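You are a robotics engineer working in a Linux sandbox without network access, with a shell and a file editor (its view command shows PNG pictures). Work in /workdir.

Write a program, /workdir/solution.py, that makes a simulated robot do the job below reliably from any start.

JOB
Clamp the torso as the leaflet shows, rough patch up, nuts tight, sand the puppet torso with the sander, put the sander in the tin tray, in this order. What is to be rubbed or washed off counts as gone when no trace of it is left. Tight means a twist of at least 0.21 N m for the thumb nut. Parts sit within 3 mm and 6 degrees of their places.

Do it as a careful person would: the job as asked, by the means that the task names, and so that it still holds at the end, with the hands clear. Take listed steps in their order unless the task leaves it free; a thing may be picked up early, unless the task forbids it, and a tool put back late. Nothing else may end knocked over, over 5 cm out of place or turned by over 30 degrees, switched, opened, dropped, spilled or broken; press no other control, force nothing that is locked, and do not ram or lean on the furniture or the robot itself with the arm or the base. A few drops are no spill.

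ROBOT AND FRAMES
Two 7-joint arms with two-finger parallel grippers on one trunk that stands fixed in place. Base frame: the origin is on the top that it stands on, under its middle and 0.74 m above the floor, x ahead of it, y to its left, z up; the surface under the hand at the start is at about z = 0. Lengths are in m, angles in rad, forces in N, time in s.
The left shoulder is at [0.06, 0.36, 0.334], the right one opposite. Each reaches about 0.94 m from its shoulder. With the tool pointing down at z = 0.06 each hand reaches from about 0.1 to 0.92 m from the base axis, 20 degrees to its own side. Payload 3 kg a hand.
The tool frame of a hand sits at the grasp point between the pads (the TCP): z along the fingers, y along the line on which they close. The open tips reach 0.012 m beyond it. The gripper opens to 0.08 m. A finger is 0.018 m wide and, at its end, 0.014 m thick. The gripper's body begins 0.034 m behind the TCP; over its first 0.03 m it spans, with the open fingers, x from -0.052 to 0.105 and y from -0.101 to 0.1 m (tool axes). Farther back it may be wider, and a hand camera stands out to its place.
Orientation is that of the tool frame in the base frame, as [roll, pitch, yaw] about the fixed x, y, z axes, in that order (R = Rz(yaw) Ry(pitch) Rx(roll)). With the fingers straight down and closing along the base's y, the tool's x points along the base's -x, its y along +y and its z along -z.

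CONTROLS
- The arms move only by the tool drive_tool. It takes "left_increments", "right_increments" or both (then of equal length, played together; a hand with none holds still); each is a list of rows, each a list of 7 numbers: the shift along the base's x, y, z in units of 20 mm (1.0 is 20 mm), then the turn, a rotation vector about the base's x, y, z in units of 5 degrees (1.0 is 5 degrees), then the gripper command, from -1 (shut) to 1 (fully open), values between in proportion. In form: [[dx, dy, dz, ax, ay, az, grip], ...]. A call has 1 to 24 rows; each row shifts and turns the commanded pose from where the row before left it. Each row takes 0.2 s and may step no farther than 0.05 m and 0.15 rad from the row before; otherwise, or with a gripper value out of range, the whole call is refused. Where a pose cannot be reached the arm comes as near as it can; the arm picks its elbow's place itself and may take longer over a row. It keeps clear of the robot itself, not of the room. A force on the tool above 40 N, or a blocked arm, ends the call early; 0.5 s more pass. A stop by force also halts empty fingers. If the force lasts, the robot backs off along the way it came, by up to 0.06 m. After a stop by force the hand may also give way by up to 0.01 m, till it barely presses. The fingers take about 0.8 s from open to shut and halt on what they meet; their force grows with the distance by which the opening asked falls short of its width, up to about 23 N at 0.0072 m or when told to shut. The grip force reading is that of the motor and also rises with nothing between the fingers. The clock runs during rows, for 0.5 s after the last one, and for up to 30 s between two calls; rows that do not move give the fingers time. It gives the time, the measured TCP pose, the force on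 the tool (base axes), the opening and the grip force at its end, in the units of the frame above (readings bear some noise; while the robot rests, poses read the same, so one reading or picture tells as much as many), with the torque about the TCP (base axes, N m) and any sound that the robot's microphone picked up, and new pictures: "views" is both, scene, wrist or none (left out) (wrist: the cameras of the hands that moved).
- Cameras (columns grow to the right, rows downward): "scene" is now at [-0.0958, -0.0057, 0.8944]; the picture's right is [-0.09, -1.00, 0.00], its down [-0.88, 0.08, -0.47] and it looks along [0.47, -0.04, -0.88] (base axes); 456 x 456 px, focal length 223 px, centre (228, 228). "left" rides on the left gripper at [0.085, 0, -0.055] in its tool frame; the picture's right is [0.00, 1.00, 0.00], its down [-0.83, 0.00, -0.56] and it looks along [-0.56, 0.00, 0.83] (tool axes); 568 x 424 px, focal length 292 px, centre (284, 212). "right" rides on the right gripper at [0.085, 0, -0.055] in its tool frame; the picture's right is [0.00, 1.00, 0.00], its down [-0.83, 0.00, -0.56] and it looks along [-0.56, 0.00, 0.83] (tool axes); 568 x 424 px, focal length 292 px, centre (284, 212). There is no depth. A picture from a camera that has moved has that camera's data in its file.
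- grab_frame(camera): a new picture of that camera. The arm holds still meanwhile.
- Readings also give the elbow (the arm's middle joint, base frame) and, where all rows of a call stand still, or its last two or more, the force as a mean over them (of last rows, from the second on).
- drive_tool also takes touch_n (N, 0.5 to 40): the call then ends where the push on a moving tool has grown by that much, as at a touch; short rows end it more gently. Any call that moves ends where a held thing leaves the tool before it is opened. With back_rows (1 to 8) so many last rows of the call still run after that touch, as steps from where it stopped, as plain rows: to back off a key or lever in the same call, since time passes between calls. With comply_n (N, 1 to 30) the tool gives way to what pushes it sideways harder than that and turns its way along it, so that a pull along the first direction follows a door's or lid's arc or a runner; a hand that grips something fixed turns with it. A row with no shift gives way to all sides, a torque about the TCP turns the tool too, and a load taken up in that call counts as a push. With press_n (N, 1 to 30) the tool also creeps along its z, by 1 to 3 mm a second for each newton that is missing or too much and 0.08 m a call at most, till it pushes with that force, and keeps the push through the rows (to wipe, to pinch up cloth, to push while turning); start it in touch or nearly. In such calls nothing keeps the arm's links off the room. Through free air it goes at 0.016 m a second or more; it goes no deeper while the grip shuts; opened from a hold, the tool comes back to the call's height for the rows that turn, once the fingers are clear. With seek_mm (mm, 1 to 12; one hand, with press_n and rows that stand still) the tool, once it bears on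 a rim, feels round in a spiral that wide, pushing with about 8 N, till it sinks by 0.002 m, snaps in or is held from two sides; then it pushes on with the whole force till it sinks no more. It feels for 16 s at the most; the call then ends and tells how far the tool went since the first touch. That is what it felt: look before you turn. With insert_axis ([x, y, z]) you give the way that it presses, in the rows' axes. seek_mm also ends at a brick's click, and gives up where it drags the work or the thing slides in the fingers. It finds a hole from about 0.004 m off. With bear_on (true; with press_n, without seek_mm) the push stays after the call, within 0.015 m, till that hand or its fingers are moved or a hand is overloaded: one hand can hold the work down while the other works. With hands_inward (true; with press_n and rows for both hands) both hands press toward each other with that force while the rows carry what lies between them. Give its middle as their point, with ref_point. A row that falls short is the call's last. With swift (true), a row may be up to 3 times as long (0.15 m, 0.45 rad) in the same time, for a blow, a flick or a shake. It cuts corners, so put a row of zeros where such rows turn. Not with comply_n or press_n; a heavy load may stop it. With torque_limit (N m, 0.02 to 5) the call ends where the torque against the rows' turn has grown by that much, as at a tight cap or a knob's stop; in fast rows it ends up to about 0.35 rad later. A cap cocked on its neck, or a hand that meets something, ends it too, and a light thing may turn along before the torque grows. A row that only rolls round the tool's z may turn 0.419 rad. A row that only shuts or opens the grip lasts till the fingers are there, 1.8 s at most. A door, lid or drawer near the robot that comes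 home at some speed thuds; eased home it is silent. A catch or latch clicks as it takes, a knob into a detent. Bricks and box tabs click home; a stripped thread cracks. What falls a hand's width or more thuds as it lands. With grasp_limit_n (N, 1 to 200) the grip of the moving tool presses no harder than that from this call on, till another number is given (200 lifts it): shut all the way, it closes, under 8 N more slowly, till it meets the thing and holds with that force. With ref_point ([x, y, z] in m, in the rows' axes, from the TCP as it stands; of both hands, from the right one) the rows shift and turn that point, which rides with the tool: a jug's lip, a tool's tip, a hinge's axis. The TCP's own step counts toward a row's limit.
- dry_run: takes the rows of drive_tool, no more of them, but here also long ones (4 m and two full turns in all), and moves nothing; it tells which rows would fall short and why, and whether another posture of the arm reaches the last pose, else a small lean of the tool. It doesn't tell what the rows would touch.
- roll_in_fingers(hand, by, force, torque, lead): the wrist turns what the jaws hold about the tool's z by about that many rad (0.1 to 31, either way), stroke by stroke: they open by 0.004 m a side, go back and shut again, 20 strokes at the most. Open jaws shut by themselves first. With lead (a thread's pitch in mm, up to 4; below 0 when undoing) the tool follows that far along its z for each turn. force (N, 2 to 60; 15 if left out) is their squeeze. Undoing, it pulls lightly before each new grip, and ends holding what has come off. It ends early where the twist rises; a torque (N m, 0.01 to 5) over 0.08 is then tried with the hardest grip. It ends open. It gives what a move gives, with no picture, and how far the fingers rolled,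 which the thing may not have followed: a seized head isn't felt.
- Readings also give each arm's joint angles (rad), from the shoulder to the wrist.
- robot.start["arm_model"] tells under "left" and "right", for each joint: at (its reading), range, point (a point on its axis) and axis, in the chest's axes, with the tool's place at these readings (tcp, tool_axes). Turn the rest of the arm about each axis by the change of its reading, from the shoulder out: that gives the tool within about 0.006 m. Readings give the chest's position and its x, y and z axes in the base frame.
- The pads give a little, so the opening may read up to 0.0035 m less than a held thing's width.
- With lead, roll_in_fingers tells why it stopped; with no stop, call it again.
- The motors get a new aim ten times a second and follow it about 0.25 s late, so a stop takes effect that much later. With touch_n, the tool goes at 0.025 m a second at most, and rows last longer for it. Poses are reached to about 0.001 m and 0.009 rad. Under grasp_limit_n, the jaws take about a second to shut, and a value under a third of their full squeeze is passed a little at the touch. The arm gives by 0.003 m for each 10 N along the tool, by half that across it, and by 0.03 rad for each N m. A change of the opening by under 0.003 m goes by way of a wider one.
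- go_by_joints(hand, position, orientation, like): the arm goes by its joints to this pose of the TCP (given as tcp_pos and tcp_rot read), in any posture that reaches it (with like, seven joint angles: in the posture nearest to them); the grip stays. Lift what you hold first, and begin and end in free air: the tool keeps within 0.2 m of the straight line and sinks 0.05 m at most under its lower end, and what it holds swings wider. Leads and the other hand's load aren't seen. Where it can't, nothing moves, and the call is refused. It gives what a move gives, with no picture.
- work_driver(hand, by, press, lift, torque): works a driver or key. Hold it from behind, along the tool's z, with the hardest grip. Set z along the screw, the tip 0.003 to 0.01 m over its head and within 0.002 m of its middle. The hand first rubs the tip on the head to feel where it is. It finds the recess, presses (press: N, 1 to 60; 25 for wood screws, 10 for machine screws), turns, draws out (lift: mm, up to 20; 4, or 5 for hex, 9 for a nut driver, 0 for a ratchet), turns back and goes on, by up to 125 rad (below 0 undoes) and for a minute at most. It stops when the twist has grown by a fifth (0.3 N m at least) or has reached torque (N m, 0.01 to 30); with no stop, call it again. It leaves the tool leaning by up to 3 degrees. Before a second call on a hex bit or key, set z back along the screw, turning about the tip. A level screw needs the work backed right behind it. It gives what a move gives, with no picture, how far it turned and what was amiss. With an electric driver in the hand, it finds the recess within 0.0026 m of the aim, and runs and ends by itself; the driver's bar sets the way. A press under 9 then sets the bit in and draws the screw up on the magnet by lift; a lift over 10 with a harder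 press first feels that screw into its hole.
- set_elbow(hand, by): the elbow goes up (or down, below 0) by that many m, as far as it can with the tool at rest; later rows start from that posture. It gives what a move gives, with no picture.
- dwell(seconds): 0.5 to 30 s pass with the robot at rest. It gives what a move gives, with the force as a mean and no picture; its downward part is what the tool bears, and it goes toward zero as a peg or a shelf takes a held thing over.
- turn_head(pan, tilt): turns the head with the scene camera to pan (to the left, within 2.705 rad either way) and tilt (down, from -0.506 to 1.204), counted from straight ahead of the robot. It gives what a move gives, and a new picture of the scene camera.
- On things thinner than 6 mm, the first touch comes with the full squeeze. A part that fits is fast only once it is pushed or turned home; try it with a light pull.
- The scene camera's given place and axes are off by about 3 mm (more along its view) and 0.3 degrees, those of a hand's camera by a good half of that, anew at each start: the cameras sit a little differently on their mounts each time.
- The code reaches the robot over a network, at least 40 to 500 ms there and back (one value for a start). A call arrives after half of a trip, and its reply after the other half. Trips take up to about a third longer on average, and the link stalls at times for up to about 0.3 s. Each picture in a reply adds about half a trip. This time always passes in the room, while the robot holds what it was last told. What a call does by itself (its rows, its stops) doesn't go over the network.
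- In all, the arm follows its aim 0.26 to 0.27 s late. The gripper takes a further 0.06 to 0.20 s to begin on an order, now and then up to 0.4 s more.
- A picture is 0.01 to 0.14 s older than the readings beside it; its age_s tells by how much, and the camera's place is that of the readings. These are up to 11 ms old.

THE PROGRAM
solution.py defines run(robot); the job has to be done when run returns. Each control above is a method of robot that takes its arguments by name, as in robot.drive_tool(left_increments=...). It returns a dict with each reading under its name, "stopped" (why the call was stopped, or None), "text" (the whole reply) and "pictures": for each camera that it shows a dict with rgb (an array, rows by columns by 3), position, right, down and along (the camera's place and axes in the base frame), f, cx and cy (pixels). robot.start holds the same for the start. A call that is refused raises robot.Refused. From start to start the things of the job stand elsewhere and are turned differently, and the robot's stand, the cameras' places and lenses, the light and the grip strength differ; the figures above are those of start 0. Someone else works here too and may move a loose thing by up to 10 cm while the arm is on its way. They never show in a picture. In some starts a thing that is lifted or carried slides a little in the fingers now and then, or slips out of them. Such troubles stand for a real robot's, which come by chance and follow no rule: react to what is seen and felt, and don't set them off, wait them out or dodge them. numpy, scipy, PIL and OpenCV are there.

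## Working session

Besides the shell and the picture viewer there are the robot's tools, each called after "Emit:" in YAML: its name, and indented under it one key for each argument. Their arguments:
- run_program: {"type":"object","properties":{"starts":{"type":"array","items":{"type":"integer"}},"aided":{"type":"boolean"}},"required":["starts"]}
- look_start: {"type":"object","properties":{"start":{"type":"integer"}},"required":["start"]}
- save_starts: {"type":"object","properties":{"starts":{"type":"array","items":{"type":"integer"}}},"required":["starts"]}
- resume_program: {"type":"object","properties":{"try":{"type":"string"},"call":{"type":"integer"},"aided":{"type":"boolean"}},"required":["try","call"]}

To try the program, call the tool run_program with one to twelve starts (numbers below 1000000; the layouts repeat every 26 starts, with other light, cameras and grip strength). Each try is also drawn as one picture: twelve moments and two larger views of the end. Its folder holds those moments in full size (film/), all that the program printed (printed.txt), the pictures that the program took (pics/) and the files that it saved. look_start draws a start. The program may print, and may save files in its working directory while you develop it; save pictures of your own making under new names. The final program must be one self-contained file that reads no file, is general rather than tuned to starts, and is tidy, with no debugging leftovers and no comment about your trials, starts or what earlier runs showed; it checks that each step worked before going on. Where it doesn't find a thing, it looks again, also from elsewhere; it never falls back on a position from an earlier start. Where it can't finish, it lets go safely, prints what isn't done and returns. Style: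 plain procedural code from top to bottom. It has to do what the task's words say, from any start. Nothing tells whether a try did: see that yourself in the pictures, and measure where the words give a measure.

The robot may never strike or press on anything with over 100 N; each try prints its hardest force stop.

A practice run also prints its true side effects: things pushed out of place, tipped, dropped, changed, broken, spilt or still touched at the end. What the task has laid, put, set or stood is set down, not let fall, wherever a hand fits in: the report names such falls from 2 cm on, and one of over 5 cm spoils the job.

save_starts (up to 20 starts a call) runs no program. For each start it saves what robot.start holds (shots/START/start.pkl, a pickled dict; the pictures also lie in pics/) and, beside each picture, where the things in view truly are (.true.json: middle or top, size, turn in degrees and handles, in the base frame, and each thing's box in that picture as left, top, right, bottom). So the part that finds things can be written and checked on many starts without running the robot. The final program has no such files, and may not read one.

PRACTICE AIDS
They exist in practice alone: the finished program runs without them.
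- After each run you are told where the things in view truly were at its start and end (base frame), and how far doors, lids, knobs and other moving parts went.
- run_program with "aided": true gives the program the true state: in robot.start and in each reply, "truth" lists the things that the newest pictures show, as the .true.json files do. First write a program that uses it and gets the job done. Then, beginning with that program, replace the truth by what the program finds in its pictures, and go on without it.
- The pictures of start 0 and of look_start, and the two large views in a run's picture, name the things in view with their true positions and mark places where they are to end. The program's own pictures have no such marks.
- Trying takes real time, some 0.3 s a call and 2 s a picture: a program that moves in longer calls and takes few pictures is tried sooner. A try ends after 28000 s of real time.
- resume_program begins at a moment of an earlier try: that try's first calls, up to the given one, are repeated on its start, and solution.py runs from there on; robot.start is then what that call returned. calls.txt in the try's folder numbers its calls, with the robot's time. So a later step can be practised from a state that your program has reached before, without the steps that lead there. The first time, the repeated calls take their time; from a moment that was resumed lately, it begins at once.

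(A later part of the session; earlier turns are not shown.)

```bash
cd /workdir; ls; wc -l dev/p*.py dev/log.py; cat build.sh mk.sh summ.sh
```

```text
__pycache__
build.sh
dev
dev_old
mk.sh
montage.py
pics
runs
shots
solution.py
start0
summ.sh
v
   68 dev/p00_head.py
  134 dev/p10_kin.py
  179 dev/p20_move.py
  207 dev/p30_fit.py
   50 dev/p40_shapes.py
  167 dev/p45_see.py
  110 dev/p50_grasp.py
  119 dev/p60_look.py
  188 dev/p70_handle.py
  311 dev/p80_job.py
   84 dev/log.py
 1617 total
#!/bin/bash
cd /workdir; if [ "$1" = final ]; then cat dev/p[0-9]*.py > solution.py; else cat dev/p[0-9]*.py dev/log.py "$@" > solution.py; fi; python3 -m py_compile solution.py && wc -l solution.py
#!/bin/bash
# mk.sh test.py : parts + devlib + test, run offline
cd /workdir; cat dev/p[0-8]*.py dev/devlib.py dev/offlib.py "$1" > /tmp/t_$$.py; shift; python3 /tmp/t_$$.py "$@"; rm /tmp/t_$$.py
#!/bin/bash
# summ.sh NNN : setbacks and key lines of a batch
for d in runs/$1_start*; do echo "== $d $(tail -1 $d/calls.txt | cut -d' ' -f1-3) refused $(grep -c REFUSED $d/log.txt) grip $(grep -o 'grip [0-9.]*' $d/log.txt | head -1)"; grep "PRINT\|thud\|crack\|passed its limit" $d/log.txt | grep -v "clamped and sanded" | cut -c1-${2:-170} | head -${3:-12}; done
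```

```bash
cd /workdir; cat dev/p00*.py dev/p10*.py dev/p20*.py
```

```text
"""Clamp the puppet torso in its jig, sand its rough patch and put the sander in the tin tray."""
import cv2
import numpy as np
from scipy import ndimage
from scipy.sparse.csgraph import shortest_path
from scipy.spatial.distance import cdist
from scipy.spatial.transform import Rotation

HANDS = ('left', 'right')
UP = np.array([0.0, 0.0, 1.0])
state = {}


class Setback(Exception):
    """Something went wrong with a step."""


# ---------------------------------------------------------------- poses (4 x 4 matrices)

def pose(position=(0, 0, 0), turn=(0, 0, 0)):
    T = np.eye(4)
    T[:3, :3] = Rotation.from_rotvec(turn).as_matrix()
    T[:3, 3] = position
    return T


def flat_pose(x, y, z, yaw):
    return pose((x, y, z), (0, 0, yaw))


def inverse(T):
    return np.linalg.inv(T)


def apply(T, points):
    """The points moved by a pose, or by each of a stack of poses."""
    return np.asarray(points) @ np.swapaxes(T[..., :3, :3], -1, -2) + (T[:3, 3] if T.ndim == 2 else T[:, None, :3, 3])


def raised(T, height):
    return pose((0, 0, height)) @ T


def backed(tool, height):
    """The tool drawn back along its own axis till it is that much higher."""
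    return tool @ pose((0, 0, height / min(tool[2, 2], -0.6)))


def yaw_of(T):
    return np.arctan2(T[1, 0], T[0, 0])


def turn_of(T):
    return Rotation.from_matrix(T[:3, :3]).as_rotvec()


def gap_between(A, B):
    """Distance and angle between two poses."""
    return np.linalg.norm(A[:3, 3] - B[:3, 3]), np.linalg.norm(turn_of(inverse(A) @ B))


def unit(v):
    return v / np.maximum(np.linalg.norm(v, axis=-1, keepdims=True), 1e-12)


def tool_down(position, yaw, lean=0.0):
    """Fingers down, the hand camera facing along yaw; a lean turns the camera further down."""
    return flat_pose(*position, yaw) @ pose(turn=(0, np.pi + lean, 0))


# ---------------------------------------------------------------- the arms and the room

HAND_BALLS = np.array([[0, y, z, 0.024] for y in (-0.08, -0.04, 0, 0.04, 0.08) for z in (-0.054, -0.09)]
                      + [[-0.035, 0, -0.058, 0.019], [0.087, 0, -0.064, 0.023], [0, 0.04, -0.005, 0.017], [0, -0.04, -0.005, 0.017],
                         [0, 0, -0.14, 0.055], [0, 0, -0.2, 0.05], [0, 0, -0.26, 0.052]])
MAST_BALLS = np.vstack([[0, 0, 0.025, 0.052], [0.048, 0, 0.088, 0.028],
                        np.linspace([0, 0, 0.1, 0.036], [-0.13, 0, 0.9, 0.05], 24)])


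def arm_frames(hand, q):
    """Joint points, joint axes and tool poses for a batch of joint angles."""
    model = state['arm_model'][hand]
    q = np.atleast_2d(q)
    R = np.tile(np.eye(3), (len(q), 1, 1))
    t = np.tile(np.array(state['reading']['chest position'], float), (len(q), 1))
    points, axes = [], []
    for j in range(7):
        point, axis = np.array(model['point'][j]), unit(np.array(model['axis'][j]))
        points.append(R @ point + t)
        axes.append(R @ axis)
        K = np.cross(np.eye(3), axis)
        angle = (q[:, j] - model['at'][j])[:, None, None]
        R = R @ (np.eye(3) + np.sin(angle) * K + (1 - np.cos(angle)) * (K @ K))
        t = points[-1] - R @ point
    tool = np.tile(np.eye(4), (len(q), 1, 1))
    tool[:, :3, :3] = R @ np.array(model['tool_axes']).T
    tool[:, :3, 3] = R @ np.array(model['tcp']) + t
    return np.stack(points, 1), np.stack(axes, 1), tool


def arm_balls(hand, q):
    """Balls that cover the arm's foot (6), its links (8) and its hand: centres and radii."""
    points, axes, tool = arm_frames(hand, q)
    shoulder, upper, elbow, wrist = points[:, 1], points[:, 2], points[:, 3], points[:, 4]
    foot = [shoulder - drop * UP for drop in (0.29, 0.25, 0.21, 0.1)] + [shoulder + side * axes[:, 1] for side in (-0.06, 0.06)]
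    links = [(2 * shoulder + upper) / 3, (shoulder + 2 * upper) / 3, upper,
             *[elbow + part * (wrist - elbow) for part in (0, 0.25, 0.5, 0.75, 1)]]
    radii = np.r_[0.105, 0.105, 0.105, 0.085, 0.09, 0.09, 0.08, 0.075, 0.075, 0.1, 0.085, 0.075, 0.07, 0.085, HAND_BALLS[:, 3]]
    return np.concatenate([np.stack(foot + links, 1), apply(tool, HAND_BALLS[:, :3])], 1), radii


def other(hand):
    return HANDS[hand == 'left']


def joints(hand):
    return np.array(state['reading'][hand + '_joint angles'], float)


def ball_clearances(hand, centres, radii):
    """Room left by each row of balls: to the walls and the leaflet, and to the mast, the arm's foot and the resting arm."""
    room = np.full(len(centres), 1.0)
    for point, normal in state['edges'][:2]:
        room = np.minimum(room, ((centres - point) @ normal - radii).min(1))
    if state['leaflet'] is not None:
        local = apply(inverse(state['leaflet']), centres)
        outside = np.maximum(np.abs(local[..., 0]) - 0.21, local[..., 2] - 0.27)
        in_front = -0.87 * local[..., 1] + 0.49 * local[..., 2]
        room = np.minimum(room, (np.maximum(outside, in_front) - radii).min(1))
    resting, sizes = arm_balls(other(hand), state['resting'][other(hand)])
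    fixed = np.vstack([resting[0], resting[0, :4] * [1, -1, 1], MAST_BALLS[:, :3]])
    body = (cdist(centres.reshape(-1, 3), fixed) - np.r_[sizes[:4], sizes[4:] + 0.018, sizes[:4], MAST_BALLS[:, 3]]).min(1)
    return room, (body.reshape(len(centres), -1) - radii).min(1)


def clearances(hand, q):
    """Room left, for each posture, to the walls and the leaflet and to the rest of the robot."""
    centres, radii = arm_balls(hand, q)
    room, body = ball_clearances(hand, centres[:, 6:], radii[6:])
    own = np.linalg.norm(centres[:, 13:, None] - centres[:, None, 4:7], axis=-1) - radii[13:, None] - radii[4:7]
    return room, np.minimum(body, own.min((1, 2)))


def tightness(room, body):
    cost = 6 * np.maximum(0, 1 - room / 0.06) ** 2 + 6 * np.maximum(0, 1 - body / 0.05) ** 2
    return np.where((room < 0.012) | (body < 0.002), np.inf, cost)


def solve_joints(hand, targets, seeds):
    """Joint angles near the seeds for the tool poses, and whether each pose is reached."""
    low, high = np.array(state['arm_model'][hand]['range']).T
    q = np.clip(seeds, low, high)
    for round_ in range(30):
        points, axes, tool = arm_frames(hand, q)
        turn = Rotation.from_matrix(targets[:, :3, :3] @ tool[:, :3, :3].transpose(0, 2, 1)).as_rotvec()
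        error = np.hstack([targets[:, :3, 3] - tool[:, :3, 3], 0.3 * turn])
        size = np.linalg.norm(error, axis=1)
        if size.max() < 2e-4 and round_ > 15:
            break
        J = np.concatenate([np.cross(axes, tool[:, None, :3, 3] - points), 0.3 * axes], 2)
        error *= np.minimum(1, 0.15 / np.maximum(size, 1e-9))[:, None]
        away = (0.5 * (np.maximum(0, low + 0.35 - q) - np.maximum(0, q + 0.35 - high)) * (round_ < 15))[:, :, None]
        across = J.transpose(0, 2, 1)
        step = away + J @ np.linalg.solve(across @ J + 2e-4 * np.eye(6), error[:, :, None] - across @ away)
        q = np.clip(q + step[:, :, 0], low, high)
    return q, size < 1.5e-3


def posture_cost(hand, q):
    """Low for roomy postures with the elbow up; infinite for those that don't fit."""
    low, high = np.array(state['arm_model'][hand]['range']).T
    spare = np.minimum(q - low, high - q)
    elbow_height = arm_frames(hand, q)[0][:, 3, 2]
    cost = tightness(*clearances(hand, q)) + 3 * (np.maximum(0, 1 - spare / 0.3) ** 2).sum(1)
    cost += 0.15 * q[:, 2] ** 2 + 0.1 * q[:, 4] ** 2 + 6 * np.maximum(0, 0.5 - elbow_height)
    for refused in state['refused postures'][hand]:
        cost += 12 * (np.abs(q - refused).max(1) < 0.3)
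    return np.where(spare.min(1) < 0.03, np.inf, cost)


def postures(hand, routes):
    """For each route, a list of tool poses, some postures in which to begin it and their costs."""
    routes = np.array(routes)
    model = state['arm_model'][hand]
    seeds = [[-swivel, 0.3, swivel, 2.3 + 0.2 * abs(wrist), wrist, 0.7 - 0.35 * abs(wrist), 0]
             for swivel in (-1.0, -0.5, 0.0, 0.5, 1.0) for wrist in (-2.4, -1.2, 0.0, 1.2, 2.4)]
    seeds = np.tile(seeds + [joints(hand)], (len(routes), 1, 1))
    reach = routes[:, 0, :2, 3] - np.array(model['point'][0][:2])
    seeds[:, :-1, 0] += np.arctan2(reach[:, 1:], reach[:, :1]) * np.sign(model['axis'][0][2])
    routes = np.repeat(routes, seeds.shape[1], 0)
    q, cost, path = seeds.reshape(-1, 7), 0, []
    _, axes, tools = arm_frames(hand, q)
    now, wanted = tools[:, :3, 0], routes[:, 0, :3, 0]
    roll = np.arctan2((np.cross(now, wanted) * axes[:, 6]).sum(1), (now * wanted).sum(1))
    middle = np.mean(model['range'][6])
    q[:, 6] = (q[:, 6] + roll - middle + np.pi) % (2 * np.pi) + middle - np.pi
    for targets in routes.transpose(1, 0, 2, 3):
        q, reached = solve_joints(hand, targets, q)
        cost = np.maximum(cost, np.where(reached, posture_cost(hand, q), np.inf))
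        path.append(q)
    cost[np.abs(np.diff(path, axis=0)).max((0, 2), initial=0) > 1.0] = np.inf
    return path[0].reshape(seeds.shape), cost.reshape(seeds.shape[:2])


# ---------------------------------------------------------------- moving

SAFE_HEIGHT = 0.115
FOLDED = np.array([0, -0.3, 0, 1.35, 0, 2.09, 0])
STILL = (np.zeros(3), np.zeros(3))
HAND_CORNERS = np.array([[0, 0.055, 0.012], [0, -0.055, 0.012], [0.105, 0, -0.045], [-0.052, 0, -0.04],
                         [0, 0.1, -0.034], [0, -0.1, -0.034]])
CAMERA_IN_TOOL = np.array([[0, -0.828, -0.561, 0.085], [1, 0, 0, 0], [0, -0.561, 0.828, -0.055], [0, 0, 0, 1]])


def keep(reading):
    """Takes in the robot's reply, and notices if a held thing is gone."""
    state['reading'] = reading
    for hand, (name, _) in list(state['held'].items()):
        if finger_gap(hand) < 0.012:
            del state['held'][hand]
            state['last places'][name] = tool_pose(hand)[:3, 3]
            raise Setback(f'the {name} slipped out of the fingers')
    return reading


def tool_pose(hand):
    T = pose(state['reading'][hand + '_tcp_pos'])
    T[:3, :3] = Rotation.from_euler('xyz', state['reading'][hand + '_tcp_rot']).as_matrix()
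    return T


def finger_gap(hand):
    return state['reading'][hand + '_finger_gap']


def force_on(hand):
    return np.array(state['reading'][hand + '_force'])


def drive(robot, hand, steps, **options):
    """Plays steps of (shift, turn) in m and rad with the hand's present grip. Returns why it stopped early, or None."""
    rows = [[*(np.asarray(shift) / 0.02), *(np.degrees(turn) / 5), state['opening'][hand] / 0.04 - 1] for shift, turn in steps]
    stopped = keep(robot.drive_tool(**{hand + '_increments': np.array(rows).tolist()}, **options))['stopped']
    for shift, turn in steps:
        aim = state['aim'][hand]
        state['aim'][hand] = pose(aim[:3, 3] + shift, turn) @ pose(turn=turn_of(aim))
    if stopped or options.keys() & {'press_n', 'comply_n'}:
        state['aim'][hand] = tool_pose(hand)
    return stopped


def slide(robot, hand, target, step=0.02, **options):
    """Moves the tool in a straight line. Returns why it stopped early, or None."""
    start = state['aim'][hand]
    shift, turn = target[:3, 3] - start[:3, 3], turn_of(target @ inverse(start))
    count = int(max(1, np.ceil(np.linalg.norm(shift) / step), np.ceil(np.linalg.norm(turn) / 0.12)))
    for first in range(0, count, 24):
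        stopped = drive(robot, hand, [(shift / count, turn / count)] * min(24, count - first), **options)
        if stopped:
            return stopped
    return None


def set_grip(robot, hand, opening, squeeze=200):
    state['opening'][hand] = min(opening, 0.08)
    drive(robot, hand, [STILL] * 4, grasp_limit_n=squeeze)


def go(robot, hand, target, q=None):
    """One move by the joints, which also is the most exact way to make a small correction."""
    like = joints(hand) if q is None else q
    try:
        reading = keep(robot.go_by_joints(hand=hand, position=target[:3, 3].tolist(), like=like.tolist(),
                                          orientation=Rotation.from_matrix(target[:3, :3]).as_euler('xyz').tolist()))
    except robot.Refused:
        return False
    state['aim'][hand] = tool_pose(hand) if reading['stopped'] else target
    return not reading['stopped']


def way_is_free(hand, start, end):
    """Whether the straight way in joint space stays clear of everything and near the tool's straight line."""
    q = np.linspace(start, end, 5 + int(np.abs(end - start).max() / 0.08))
    tool = arm_frames(hand, q)[2]
    room, body = clearances(hand, q)
    lowest = apply(tool, np.vstack([HAND_CORNERS, load_points(hand)]))[:, :, 2].min(1)
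    tcp = tool[:, :3, 3]
    astray = np.linalg.norm(tcp[:, None] - np.linspace(tcp[0], tcp[-1], 20), axis=-1).min(1).max()
    return (room.min() >= min(0.04, room[0], room[-1]) - 0.003 and body.min() >= min(0.04, body[0], body[-1]) - 0.003
            and lowest.min() >= min(SAFE_HEIGHT, lowest[0], lowest[-1]) - 0.006
            and astray < 0.18 and tcp[:, 2].min() > min(tcp[0, 2], tcp[-1, 2]) - 0.04)


def plan_way(hand, end):
    """Postures to pass on the way to the posture end; none if no way is found."""
    start = joints(hand)
    if way_is_free(hand, start, end):
        return [end]
    low, high = np.array(state['arm_model'][hand]['range']).T
    random = state['random']
    ends = arm_frames(hand, np.array([start, end]))[2]
    lifted = [solve_joints(hand, np.array([raised(T, h) for h in (0.04, 0.1, 0.2)]), np.tile(q, (3, 1)))[0]
              for T, q in zip(ends, (start, end))]
    between = start + (end - start) * random.uniform(-0.1, 1.1, (250, 7)) + random.normal(0, 0.25, (250, 7))
    between[:, [1, 3]] -= random.uniform(0, 0.4, (250, 2))
    nodes = np.clip(np.vstack(lifted + [between]), low + 0.1, high - 0.1)
    tools = arm_frames(hand, nodes)[2]
    fits = (np.minimum(*clearances(hand, nodes)) > 0.04) & (tools[:, 2, 2] < 0.2) & (tools[:, 2, 3] > SAFE_HEIGHT + 0.06)
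    nodes = np.vstack([start, nodes[fits], end])
    lengths = np.linalg.norm((nodes[:, None] - nodes) * [2, 2, 1.5, 1.5, 0.7, 0.7, 0.4], axis=-1) + 0.5
    checked = set()
    for _ in range(600):
        before = shortest_path(lengths, method='D', indices=0, return_predecessors=True)[1]
        path = [len(nodes) - 1]
        while before[path[0]] >= 0:
            path.insert(0, before[path[0]])
        if path[0] != 0:
            return []
        for a, b in zip(path, path[1:]):
            if (a, b) not in checked and not way_is_free(hand, nodes[a], nodes[b]):
                lengths[a, b] = lengths[b, a] = np.inf
                break
            checked.add((a, b))
        else:
            return list(nodes[path[1:]])
    return []


def travel(robot, hand, target, end):
    """Takes the tool through free air to the target, in the posture end. Returns whether it got there."""
    for stride in (0.8, 0.3):
        way = plan_way(hand, end)
        stops = [q for a, b in zip([joints(hand), *way], way)
                 for q in np.linspace(a, b, 2 + int(np.linalg.norm((b - a) * [1, 1, 1, 1, 1, 1, 0.5]) / stride))[1:]]
        if way and all(go(robot, hand, arm_frames(hand, q)[2][0], q) for q in stops[:-1]) and go(robot, hand, target, end):
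            return True
    return False


def begin_route(robot, hand, routes, penalties=0.0):
    """Travels to the start of the best route that the arm can follow. Returns its number, or None."""
    q, cost = postures(hand, routes)
    if np.isfinite(cost.min()):
        park(robot, other(hand))
        state['working'] = hand
    cost = cost + np.reshape(penalties, (-1, 1)) + 0.15 * np.abs(q - joints(hand)).sum(2)
    for _ in range(6):
        number, posture = np.unravel_index(cost.argmin(), cost.shape)
        if not np.isfinite(cost.min()):
            break
        if travel(robot, hand, routes[number][0], q[number, posture]):
            return number
        state['refused postures'][hand].append(q[number, posture])
        cost[np.abs(q - q[number, posture]).max(2) < 0.3] = np.inf
    return None


def by_ease(hands, routes):
    """The hands, the one that can best follow one of the routes first."""
    return sorted(hands, key=lambda hand: postures(hand, routes)[1].min() + (hand != state['working']))


def choose_resting_postures():
    """An arm rests folded up high, turned as far outward as the walls allow."""
    for hand in HANDS:
        q = np.tile(FOLDED, (15, 1))
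        q[:, 0] = np.linspace(-0.6, 1.3, 15)
        spare = np.minimum(*clearances(hand, q))
        state['resting'][hand] = q[np.argmax(spare > min(0.06, spare.max() - 0.01))]


def park(robot, hand):
    end = state['resting'][hand]
    if np.abs(end - joints(hand)).max() > 0.2 and not travel(robot, hand, arm_frames(hand, end)[2][0], end):
        raise Setback(f'the {hand} arm found no way to its resting place')


def viewing_pose(point, distance, yaw, lean):
    """The tool pose at which its camera has the point ahead, a little clear of the fingers."""
    T = tool_down((0, 0, 0), yaw, lean)
    return pose(point - apply(T @ CAMERA_IN_TOOL, distance * unit(np.array([0, -0.12, 1])))) @ T
```

```bash
cd /workdir; cat dev/p30*.py dev/p40*.py dev/p45*.py
```

```text
# ---------------------------------------------------------------- shapes, and fitting them to the edges in pictures

def solid(*lofts):
    """A triangle mesh of lofts. A loft is a stack of rings with equally many points each, closed at both ends."""
    vertices, faces = [], []
    for rings in lofts:
        rings = np.asarray(rings, float)
        count, size = rings.shape[:2]
        index = sum(map(len, vertices)) + np.arange(count * size).reshape(count, size)
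        caps = np.repeat(index[-1, -1] + np.array([[1], [2]]), size, 1)
        a = np.vstack([caps[:1], index, caps[1:]])
        b = np.roll(a, -1, 1)
        triangles = np.vstack([np.stack([a[1:-1], b[1:-1], b[2:]], -1).reshape(-1, 3)[:-size],
                               np.stack([a[:-2], b[1:-1], a[1:-1]], -1).reshape(-1, 3)[:size],
                               np.stack([a[1:-1], b[2:], a[2:]], -1).reshape(-1, 3)[:-size],
                               np.stack([a[-2], b[-2], a[-1]], -1)])
        vertices.append(np.vstack([rings.reshape(-1, 3), rings[[0, -1]].mean(1)]))
        corners = np.vstack(vertices)[triangles]
        faces.append(triangles if np.linalg.det(corners - corners.mean((0, 1))).sum() > 0 else triangles[:, ::-1])
    vertices, faces = np.vstack(vertices) / 1000, np.vstack(faces)
    corners = vertices[faces]
    normals = unit(np.cross(corners[:, 1] - corners[:, 0], corners[:, 2] - corners[:, 0]))
    sides = np.sort(np.stack([faces, np.roll(faces, -1, 1)], -1).reshape(-1, 2), axis=1)
    order = np.lexsort(sides.T)
    edges, beside = sides[order[::2]], (order // 3).reshape(-1, 2)
    sharp = (normals[beside[:, 0]] * normals[beside[:, 1]]).sum(1) < 0.55
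    boxes = np.array([[np.min(rings, (0, 1)), np.max(rings, (0, 1))] for rings in lofts]) / 1000
    return dict(vertices=vertices, faces=faces, normals=normals, edges=edges, beside=beside, sharp=sharp, boxes=boxes)


def ring(z, radius, x=0.0, y=0.0, count=16):
    angle = np.arange(count) * 2 * np.pi / count
    return np.stack([x + radius * np.cos(angle), y + radius * np.sin(angle), np.full(count, z)], 1)


def rounded(z, length, width, corner):
    angle = (np.arange(4)[:, None] + np.linspace(0, 1, 4)).ravel() * np.pi / 2
    signs = np.repeat([[1, 1], [-1, 1], [-1, -1], [1, -1]], 4, 0)
    outline = signs * [length / 2 - corner, width / 2 - corner] + corner * np.stack([np.cos(angle), np.sin(angle)], 1)
    return np.c_[outline, np.full(16, z)]


def beam(x, width, stations):
    """A block along y; at each station (y, bottom, top) its cross-section is a rectangle."""
    return [[(x - width / 2, y, bottom), (x + width / 2, y, bottom), (x + width / 2, y, top), (x - width / 2, y, top)]
            for y, bottom, top in stations]


def notch(half_length, half_width, rim, depth, power=2.0):
    """Stations (y, level) along a face with a rounded notch in its middle."""
    across = np.sin(np.linspace(-1.35, 1.35, 13)) / np.sin(1.35)
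    sink = (1 - np.abs(0.97 * across) ** power) ** (1 / power)
    level = rim + depth * (sink - sink[0]) / (1 - sink[0])
    return [(-half_length, rim), *zip(half_width * across, level), (half_length, rim)]


def oval(x, half_width, half_height, power=2.0, z=0.0):
    angle = (np.arange(28) + 0.5) * 2 * np.pi / 28
    c, s = np.cos(angle), np.sin(angle)
    radius = (np.abs(c) ** power + np.abs(s) ** power) ** (-1 / power)
    return np.stack([np.full(28, x), half_width * radius * c, z + half_height * radius * s], 1)


def make_view(reading, camera):
    """A picture with what is needed to relate it to the room."""
    picture = reading['pictures'][camera]
    given = pose(picture['position'])
    given[:3, :3] = Rotation.from_matrix(np.stack([picture['right'], picture['down'], picture['along']], 1)).as_matrix()
    view = dict(camera=camera, rgb=picture['rgb'], given=given, f=picture['f'], centre=np.array([picture['cx'], picture['cy']]) - 0.5,
                tones=cv2.GaussianBlur(np.log(picture['rgb'].astype(np.float32) + 25), (0, 0), 0.6),
                postures={hand: joints(hand) for hand in HANDS})
    if camera in HANDS:
        view.update(tool=tool_pose(camera), gap=finger_gap(camera))
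    return view


def shrunk(view, factor):
    tones = cv2.resize(view['tones'], None, fx=1 / factor, fy=1 / factor, interpolation=cv2.INTER_AREA)
    return {**view, 'tones': tones, 'f': view['f'] / factor, 'centre': (view['centre'] + 0.5) / factor - 0.5}


def camera_pose(view):
    return view['given'] @ state['camera_error'][view['camera']]


def project(view, points, camera=None):
    local = apply(inverse(camera_pose(view) if camera is None else camera), points)
    return view['centre'] + view['f'] * local[..., :2] / np.maximum(local[..., 2:], 1e-3)


def point_at_height(view, pixels, z):
    camera = camera_pose(view)
    offsets = (np.asarray(pixels) - view['centre']) / view['f']
    rays = np.concatenate([offsets, np.ones(offsets.shape[:-1] + (1,))], -1) @ camera[:3, :3].T
    return camera[:3, 3] + rays * (z - camera[2, 3]) / np.minimum(rays[..., 2:], -1e-3)


def sample(image, pixels):
    grid = np.asarray(pixels, np.float32)
    values = cv2.remap(image, grid.reshape(len(grid), -1, 2), None, cv2.INTER_LINEAR, borderMode=cv2.BORDER_REPLICATE)
    return values.reshape(grid.shape[:-1] + image.shape[2:])


def hidden_by(shape, eye, points):
    """Which points the shape hides from the eye (all in the shape's frame)."""
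    corners = shape['vertices'][shape['faces']] - eye
    corners = corners[(corners[:, 0] * shape['normals']).sum(1) < -1e-5]
    corners = corners[np.abs(np.linalg.det(corners)) > 1e-14]
    weights = ((points - eye) @ np.linalg.inv(corners).transpose(1, 0, 2).reshape(3, -1)).reshape(len(points), -1, 3)
    return ((weights.min(2) > 0) & (weights.sum(2) > 1.008)).any(1)


def in_sight(view, points, others=()):
    """Which points lie in the picture, hidden neither by the hand nor by the others, given as (shape, pose)."""
    pixels, eye = project(view, points), camera_pose(view)[:3, 3]
    seen = ((pixels > 3) & (pixels < np.array(view['tones'].shape[1::-1]) - 4)).all(1)
    if 'tool' in view:
        halves = [(FINGER, view['tool'] @ pose(turn=(0, 0, side)) @ pose((0, view['gap'] / 2, 0))) for side in (0, np.pi)]
        others = [*others, *halves, (PALM, view['tool'])]
    for shape, T in others:
        if seen.any():
            seen[seen] = ~hidden_by(shape, apply(inverse(T), eye), apply(inverse(T), points[seen]))
    return seen


def outline(shape, T, view, others=(), spacing=4.0):
    """Points on the edges that the view should show: edge numbers and places along them."""
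    eye = apply(inverse(T), camera_pose(view)[:3, 3])
    facing = ((eye - shape['vertices'][shape['faces'][:, 0]]) * shape['normals']).sum(1)[shape['beside']] > 0
    chosen = np.flatnonzero((facing[:, 0] != facing[:, 1]) | (shape['sharp'] & facing[:, 0]))
    ends = project(view, apply(T, shape['vertices']))[shape['edges'][chosen]]
    run = np.r_[0, np.cumsum(np.minimum(np.linalg.norm(ends[:, 1] - ends[:, 0], axis=1), 600))]
    marks = np.arange(spacing / 2, run[-1], max(spacing, run[-1] / 600))
    which = np.searchsorted(run, marks) - 1
    edge, along = chosen[which], (marks - run[which]) / (run[which + 1] - run[which])
    points = edge_points(shape, edge, along)
    seen = in_sight(view, apply(T, points), others)
    if seen.any():
        seen[seen] = ~hidden_by(shape, eye, points[seen])
    return edge[seen], along[seen]


def edge_points(shape, edge, along):
    ends = shape['vertices'][shape['edges'][edge]]
    return ends[:, 0] + along[:, None] * (ends[:, 1] - ends[:, 0])


def match_edges(shape, T, view, edge, along, reach):
    """Looks across each outline point for the picture's edge: its pixel, the normal and how clear it is."""
    pixels = project(view, apply(T, edge_points(shape, edge, along)))
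    tangent = unit(project(view, apply(T, edge_points(shape, edge, along + 0.01))) - pixels)
    normal = tangent[:, ::-1] * [1, -1]
    steps = np.arange(-reach - 1, reach + 1.01, 0.5)
    grid = pixels[:, None, None] + steps[:, None, None] * normal[:, None, None] + np.array([[-1.2], [0], [1.2]]) * tangent[:, None, None]
    profile = sample(view['tones'], grid).mean(2)
    slope = profile[:, 2:] - profile[:, :-2]
    grey = slope.mean(2, keepdims=True)
    strength = np.sqrt(grey[..., 0] ** 2 + 4 * ((slope - grey) ** 2).sum(2))
    middle = strength[:, 1:-1]
    peaks = (middle >= strength[:, :-2]) & (middle > strength[:, 2:])
    best = (peaks * np.sqrt(middle) * np.exp(-0.5 * (steps[2:-2] / reach) ** 2)).argmax(1)
    rows = np.arange(len(best))
    left, top, right = (strength[rows, best + k] for k in range(3))
    offset = steps[2:-2][best] + 0.25 * (left - right) / np.minimum(left - 2 * top + right, -1e-6)
    clarity = np.clip((top - 0.015) / 0.05, 0, 1) * peaks[rows, best]
    return pixels + np.clip(offset, -reach - 1, reach + 1)[:, None] * normal, normal, clarity


def fit(shape, T, views, freedom, reaches=(8, 5, 3, 2, 1.5), others=(), camera_freedom=None):
    """Moves the shape till its edges lie on those in the views. Returns its pose and the share of edges found.

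    freedom is the spread allowed for the three shifts and three turns in the shape's own axes. With camera_freedom
    the error in the camera's given pose is fitted as well.
    """
    camera = views[0]['camera']
    spread = np.r_[freedom, np.zeros(6) if camera_freedom is None else camera_freedom]
    start, error = T, state['camera_error'][camera]
    x, share = np.zeros(12), 0.0

    def misses(x, matches):
        placed, shift = start @ pose(*(x * spread)[:6].reshape(2, 3)), pose(*(x * spread)[6:].reshape(2, 3))
        return np.concatenate([((project(view, apply(placed, points), view['given'] @ error @ shift if view['camera'] == camera else None)
                                 - pixels) * normal).sum(1) for view, points, pixels, normal, _ in matches])

    for reach in reaches:
        matches = []
        for view in views:
            edge, along = outline(shape, T, view, others)
            if len(edge):
                matches.append((view, edge_points(shape, edge, along), *match_edges(shape, T, view, edge, along, reach)))
        if sum(len(match[1]) for match in matches) < 12:
            return T, 0.0
        clarity = np.concatenate([match[4] for match in matches])
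        miss = misses(x, matches)
        J = np.stack([(misses(x + 1e-3 * step, matches) - miss) / 1e-3 if free else 0 * miss
                      for step, free in zip(np.eye(12), spread)], 1)
        step = np.zeros(12)
        for _ in range(6):
            weight = clarity / (1 + ((miss + J @ step) / (0.35 * reach)) ** 2) ** 2
            step = np.linalg.solve(J.T @ (J * weight[:, None]) + np.eye(12), -J.T @ (weight * miss) - x)
        x = x + step
        share = np.mean((np.abs(miss + J @ step) < 1.0) * np.minimum(1, 2 * clarity))
        T = start @ pose(*(x * spread)[:6].reshape(2, 3))
        state['camera_error'][camera] = error @ pose(*(x * spread)[6:].reshape(2, 3))
    return T, share


# ---------------------------------------------------------------- the things of the job (shapes in mm)

def star(z, radius, lobes=0.0):
    angle = np.arange(36) * np.pi / 18
    reach = radius + lobes * np.cos(6 * angle)
    return np.stack([reach * np.cos(angle), reach * np.sin(angle), np.full(36, z)], 1)


def holes(z):
    return [[ring(z, 4.55, 0, y), ring(z + 0.05, 4.55, 0, y)] for y in (-42, 42)]


FINGER = solid([[(-11.5, y0, z), (11.5, y0, z), (11.5, y1, z), (-11.5, y1, z)]
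                for z, y0, y1 in [(-45, 0, 30), (-13, 0, 21), (13, 0, 16)]])
PALM = solid(beam(0, 50, [(-100, -80, -34), (100, -80, -34)]))
TORSO_STATIONS = [(-78, 29), (-76.5, 30), (-70, 30), (-65.3, 25), (-34, 25), (-30, 27.6), (-14, 29), (3, 37.4), (8.5, 39),
                  (38.5, 39), (47.5, 33), (52.5, 18)]
SHAPES = dict(
    jig=solid(beam(0, 220, [(-72, 0, 18), (72, 0, 18)]),
              beam(71.3, 20, [(y, 18, z) for y, z in notch(30, 11.7, 51.5, -11.5)]),
              *[[ring(18, 3.8, -45, y), ring(90.7, 3.8, -45, y), ring(92, 3.2, -45, y)] for y in (-42, 42)],
              *[[ring(18, 4, x, y, 10), ring(19.3, 4, x, y, 10)] for x in (-96, 96) for y in (-60, 60)]),
    cradle=solid(beam(0, 26, [(y, 0, z) for y, z in notch(58, 25.6, 34, -15.3, 5.3)]), *holes(34)),
    bar=solid(beam(0, 26, [(y, z, 26) for y, z in notch(58, 26.7, 0, 14.8, 3.9)]), *holes(26)),
    torso=solid([oval(x, half, 0.6 * half, 3) for x, half in TORSO_STATIONS], [oval(52, 11, 11), oval(78, 11, 11)]),
    nut=solid([star(0, 7), star(5, 7), star(5.1, 14.1, 1.47), star(6, 15.1, 1.47), star(14.3, 15.1, 1.47),
               star(15.8, 14.4, 1.47), star(16.5, 12.8, 1.47), star(17, 6)], [ring(17, 4.1), ring(17.05, 4.1)]),
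    sander=solid([rounded(0, 41.2, 69, 3.5), rounded(27.5, 41.2, 68.4, 3.5), rounded(30, 39.5, 66.7, 3), rounded(31.5, 34, 61, 2)]),
    tray=solid([rounded(0, 118, 103, 9), rounded(18, 123, 108, 10.5)]),
    rest=solid(beam(0, 166, [(-32, 0, 7), (32, 0, 7)]), beam(-49, 23.5, [(-32, 7, 14.5), (32, 7, 14.5)]),
               beam(67, 15.7, [(y, 7, z) for y, z in notch(30, 12, 27, -9, 20)])),
    leaflet=solid([[(x, y, z) for y, z in ((0, 0), (150, 265), (190, 0))] for x in (-210, 210)]))


def kind_of(name):
    return name.split()[-1]


def shape_of(name):
    return SHAPES[kind_of(name)]


def load_points(hand):
    """Points of what the hand holds, in the tool's frame."""
    if hand not in state['held']:
        return np.zeros((0, 3))
    name, in_hand = state['held'][hand]
    return apply(in_hand, shape_of(name)['vertices'][::7])


# ---------------------------------------------------------------- finding things in pictures

# Colours against that of the bench, as logarithms of red over green and of green over blue, and their spreads.
TINTS = dict(bench=(0, 0, 0.07, 0.1), jig=(0.035, -0.06, 0.045, 0.05), cradle=(0.18, 0.12, 0.065, 0.11), sander=(0.115, 0.135, 0.06, 0.08),
             bar=(-0.65, -0.02, 0.33, 0.3), nut=(-0.14, -0.27, 0.13, 0.15), tray=(-0.14, -0.26, 0.1, 0.12),
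             torso=(-0.025, 0.015, 0.06, 0.07), rest=(-0.025, 0.015, 0.06, 0.07))
FLAT = (0.01, 0.01, 0, 0, 0, 0.1)
TILTED = (0.01, 0.01, 0.006, 0.1, 0.1, 0.1)


def likeness(view, kind):
    """For each pixel, from 0 to 1, how much it has the colour of that kind of thing."""
    def nearness(tint, red, green, red_spread, green_spread):
        return np.exp(-(((tint - [red, green]) / [red_spread, green_spread]) ** 2).sum(-1) ** 2).astype(np.float32)

    logs = np.log(cv2.GaussianBlur(view['rgb'].astype(np.float32), (0, 0), 0.7) + 4)
    tint, bench = -np.diff(logs), np.array([0.19, 0.34])
    for _ in range(3):
        bench = np.average(tint[::4, ::4], (0, 1), np.dstack([nearness(tint[::4, ::4], *bench, 0.08, 0.1) + 1e-9] * 2))
    like = nearness(tint - bench, *TINTS[kind])
    if kind in ('nut', 'torso', 'rest'):
        wood = nearness(tint - bench, *TINTS['bench']) + 1e-3
        span = int(0.25 * view['f'] / camera_pose(view)[2, 3]) | 1
        brighter = logs[..., 1] - cv2.blur(wood * logs[..., 1], (span, span)) / cv2.blur(wood, (span, span))
        like *= np.clip(0.8 - 4 * brighter if kind == 'nut' else 0.1 + 3.5 * brighter, 0, 1)
    return like


def top_view(view, image, frame, xs, ys):
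    """The image laid out on the bench, on a grid in the frame's axes: rows along x, columns along y."""
    grid = np.stack([*np.meshgrid(xs, ys, indexing='ij'), np.zeros((len(xs), len(ys)))], -1)
    return cv2.remap(image, project(view, apply(frame, grid)).astype(np.float32), None, cv2.INTER_LINEAR)


def find_bench(view):
    """The bench's edges as (point, inward normal): the far one, then the right, the near and the left one."""
    grid = np.arange(-1.3, 1.3, 0.005)
    wood = ndimage.binary_opening(top_view(view, likeness(view, 'bench'), np.eye(4), grid, grid) > 0.3, iterations=2)
    labels = ndimage.label(wood)[0]
    bench = labels == np.bincount(labels[wood], minlength=2).argmax()
    if bench.sum() < 8000:
        return None
    rim = grid[np.argwhere(bench & ~ndimage.binary_erosion(bench))]
    best, edges = 0, None
    for angle in np.arange(-0.5, np.pi / 2 - 0.5, 0.004):
        normals = -np.array([(np.cos(a), np.sin(a), 0) for a in angle - np.arange(4) * np.pi / 2])
        depths = normals[:, :2] @ rim.T
        levels = depths.min(1, keepdims=True) + np.arange(0, 0.05, 0.002)
        votes = np.exp(-((depths[:, None] - levels[..., None]) / 0.005) ** 2).sum(2)
        if votes.max(1).sum() > best:
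            best, edges = votes.max(1).sum(), list(zip(levels[range(4), votes.argmax(1), None] * normals, normals))
    return edges


def find_leaflet(view):
    """The leaflet stands against the far wall; its pose is that of the middle of its lower edge."""
    point, normal = state['edges'][0]
    frame = flat_pose(*point, np.arctan2(normal[0], -normal[1]))
    xs, ys = np.arange(-1, 1, 0.005), np.arange(-0.35, 0, 0.005)
    wood = top_view(view, likeness(view, 'bench'), frame, xs, ys)
    along = ndimage.uniform_filter1d(wood, 84, 0)
    score = np.roll(along, 3, 1) - np.roll(along, -3, 1) + np.roll(np.roll(wood, 47, 0) + np.roll(wood, -47, 0), -3, 1) / 4
    i, j = np.unravel_index(score[:, 3:-3].argmax(), score[:, 3:-3].shape)
    T, share = fit(SHAPES['leaflet'], frame @ pose((xs[i], ys[j + 3], 0)), [view], (0.03, 0.03, 0, 0, 0, 0.1))
    return T if share > 0.35 else None


def others_than(name):
    """Shapes and poses of all the other known things."""
    poses = {**state['things'], **{key: tool_pose(hand) @ in_hand for hand, (key, in_hand) in state['held'].items()}}
    return [(shape_of(key), T) for key, T in poses.items() if key != name]


def room_around(points, names):
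    """How far each row of points stays from the named things."""
    room = np.full(len(points), 1.0)
    for name in names:
        local = apply(inverse(state['things'][name]), points)
        for low, high in shape_of(name)['boxes']:
            room = np.minimum(room, np.maximum(low - local, local - high).max(2).min(1))
    return room


def on_open_bench(view, points):
    """Which points lie over the bench, hidden neither by the leaflet nor by the robot."""
    eye = camera_pose(view)[:3, 3]
    good = in_sight(view, points, [(SHAPES['leaflet'], state['leaflet'])])
    for point, normal in state['edges']:
        good &= (points - point) @ normal > 0.01
    balls = [MAST_BALLS]
    for hand in HANDS:
        centres, radii = arm_balls(hand, view['postures'][hand])
        balls.append(np.c_[centres[0], 0.8 * radii][:6 if hand == view['camera'] else None])
    balls = np.vstack(balls)
    balls = balls[np.linalg.norm(balls[:, :3] - eye, axis=1) > 0.15]
    rays = (points - eye)[:, None]
    nearest = np.clip((rays * (balls[:, :3] - eye)).sum(2) / (rays ** 2).sum(2), 0, 1)
    return good & (np.linalg.norm(eye + nearest[..., None] * rays - balls[:, :3], axis=2) > balls[:, 3]).all(1)


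def surface_points(shape, count=120):
    """Points just within the shape's surface, and points on a level ring round it."""
    random = state['random']
    corners = shape['vertices'][shape['faces']]
    areas = np.linalg.norm(np.cross(corners[:, 1] - corners[:, 0], corners[:, 2] - corners[:, 0]), axis=1)
    faces = random.choice(len(areas), count, p=areas / areas.sum())
    inside = (corners[faces] * random.dirichlet(np.ones(3), count)[..., None]).sum(1) - 0.001 * shape['normals'][faces]
    angle = np.linspace(0, 2 * np.pi, 400, endpoint=False)
    ways = np.stack([np.cos(angle), np.sin(angle), 0 * angle], 1)
    rim = shape['vertices'][(ways @ shape['vertices'].T).argmax(1)] * [1, 1, 0] + 0.008 * ways + inside.mean(0) * UP
    run = np.r_[0, np.cumsum(np.linalg.norm(np.diff(rim, axis=0), axis=1))]
    return inside, np.stack([np.interp(np.linspace(0, run[-1], count // 2), run, values) for values in rim.T], 1)


def colour_score(view, like, points, poses):
    """How fully the colour fills the thing at each pose, less how much it reaches beyond it."""
    inside, around = (sample(like, project(view, apply(poses, group))).mean(1) for group in points)
    return inside - around


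def likely_poses(name, view, like, points):
    """A few distinct poses, lying on the bench, that suit the colours in the view."""
    random = state['random']
    height = 0.028 if name == 'torso' else 0.0
    pixels = np.argwhere(ndimage.grey_erosion(like, 3) > 0.35)[:, ::-1]
    if not len(pixels):
        return []
    spots = point_at_height(view, random.choice(pixels, 6000), height + points[0][:, 2].mean())
    solid_things = [key for key in state['things'] if key != name and {key, name} != {'torso', 'rest'}]
    spots = spots[on_open_bench(view, spots) & (room_around(spots[:, None] * [1, 1, 0] + 0.004 * UP, solid_things) > 0.002)]
    places = np.c_[spots[:, :2], random.uniform(-np.pi, np.pi, len(spots))]
    size = np.linalg.norm(points[1], axis=1).max()
    for spread, kept in ((0.008, 24), (0.005, 12), (0.003, 8), (0.0015, 6), (0, 5)):
        if not len(places):
            return []
        poses = np.tile(pose((0, 0, height)), (len(places), 1, 1))
        poses[:, :2, 3], poses[:, :3, :3] = places[:, :2], Rotation.from_rotvec(places[:, 2:] * UP).as_matrix()
        score, best = colour_score(view, like, points, poses), []
        while len(best) < kept and score.max() > 0.1:
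            best.append(score.argmax())
            score[np.linalg.norm(poses[:, :2, [0, 3]] - poses[best[-1], :2][:, [0, 3]], axis=1) @ [size, 1] < 0.4 * size] = 0
        places = (places[best] + random.normal(0, 1, (80, len(best), 3)) * [spread, spread, spread / size]).reshape(-1, 3)
    return poses[best]


def search(name, view, expected=None):
    """Looks for the thing anywhere in the view. Returns how well it was seen, from 0 to 1, and its pose."""
    shape = shape_of(name)
    like, points = likeness(view, kind_of(name)), surface_points(shape)
    others = [(shape_of(key), tool_pose(hand) @ in_hand) for hand, (key, in_hand) in state['held'].items()]
    if name == 'rest' and 'torso' in state['things']:
        others.append((SHAPES['torso'], state['things']['torso']))

    def rate(T):
        reach = max(3, 0.009 * view['f'] / np.linalg.norm(camera_pose(view)[:3, 3] - T[:3, 3]))
        T, share = fit(shape, T, [view], TILTED if name == 'torso' else FLAT, np.geomspace(reach, 1.5, 7), others)
        colour = colour_score(view, like, points, T[None])[0]
        return share * min(1, colour / 0.4) * min(1, 0.15 + on_open_bench(view, apply(T, points[0])).mean()), T

    guesses = [*likely_poses(name, view, like, points), *([] if expected is None else [expected])]
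    best = max(map(rate, guesses), key=lambda result: result[0], default=(0, None))
    if 0.3 < best[0] < 0.9:
        nudges = [flat_pose(*nudge) for nudge in ((0.013, 0, 0, 0), (-0.013, 0, 0, 0), (0, 0.013, 0, 0), (0, -0.013, 0, 0), (0, 0, 0, np.pi))]
        best = max([best, *(rate(best[1] @ nudge) for nudge in nudges)], key=lambda result: result[0])
    return best
```

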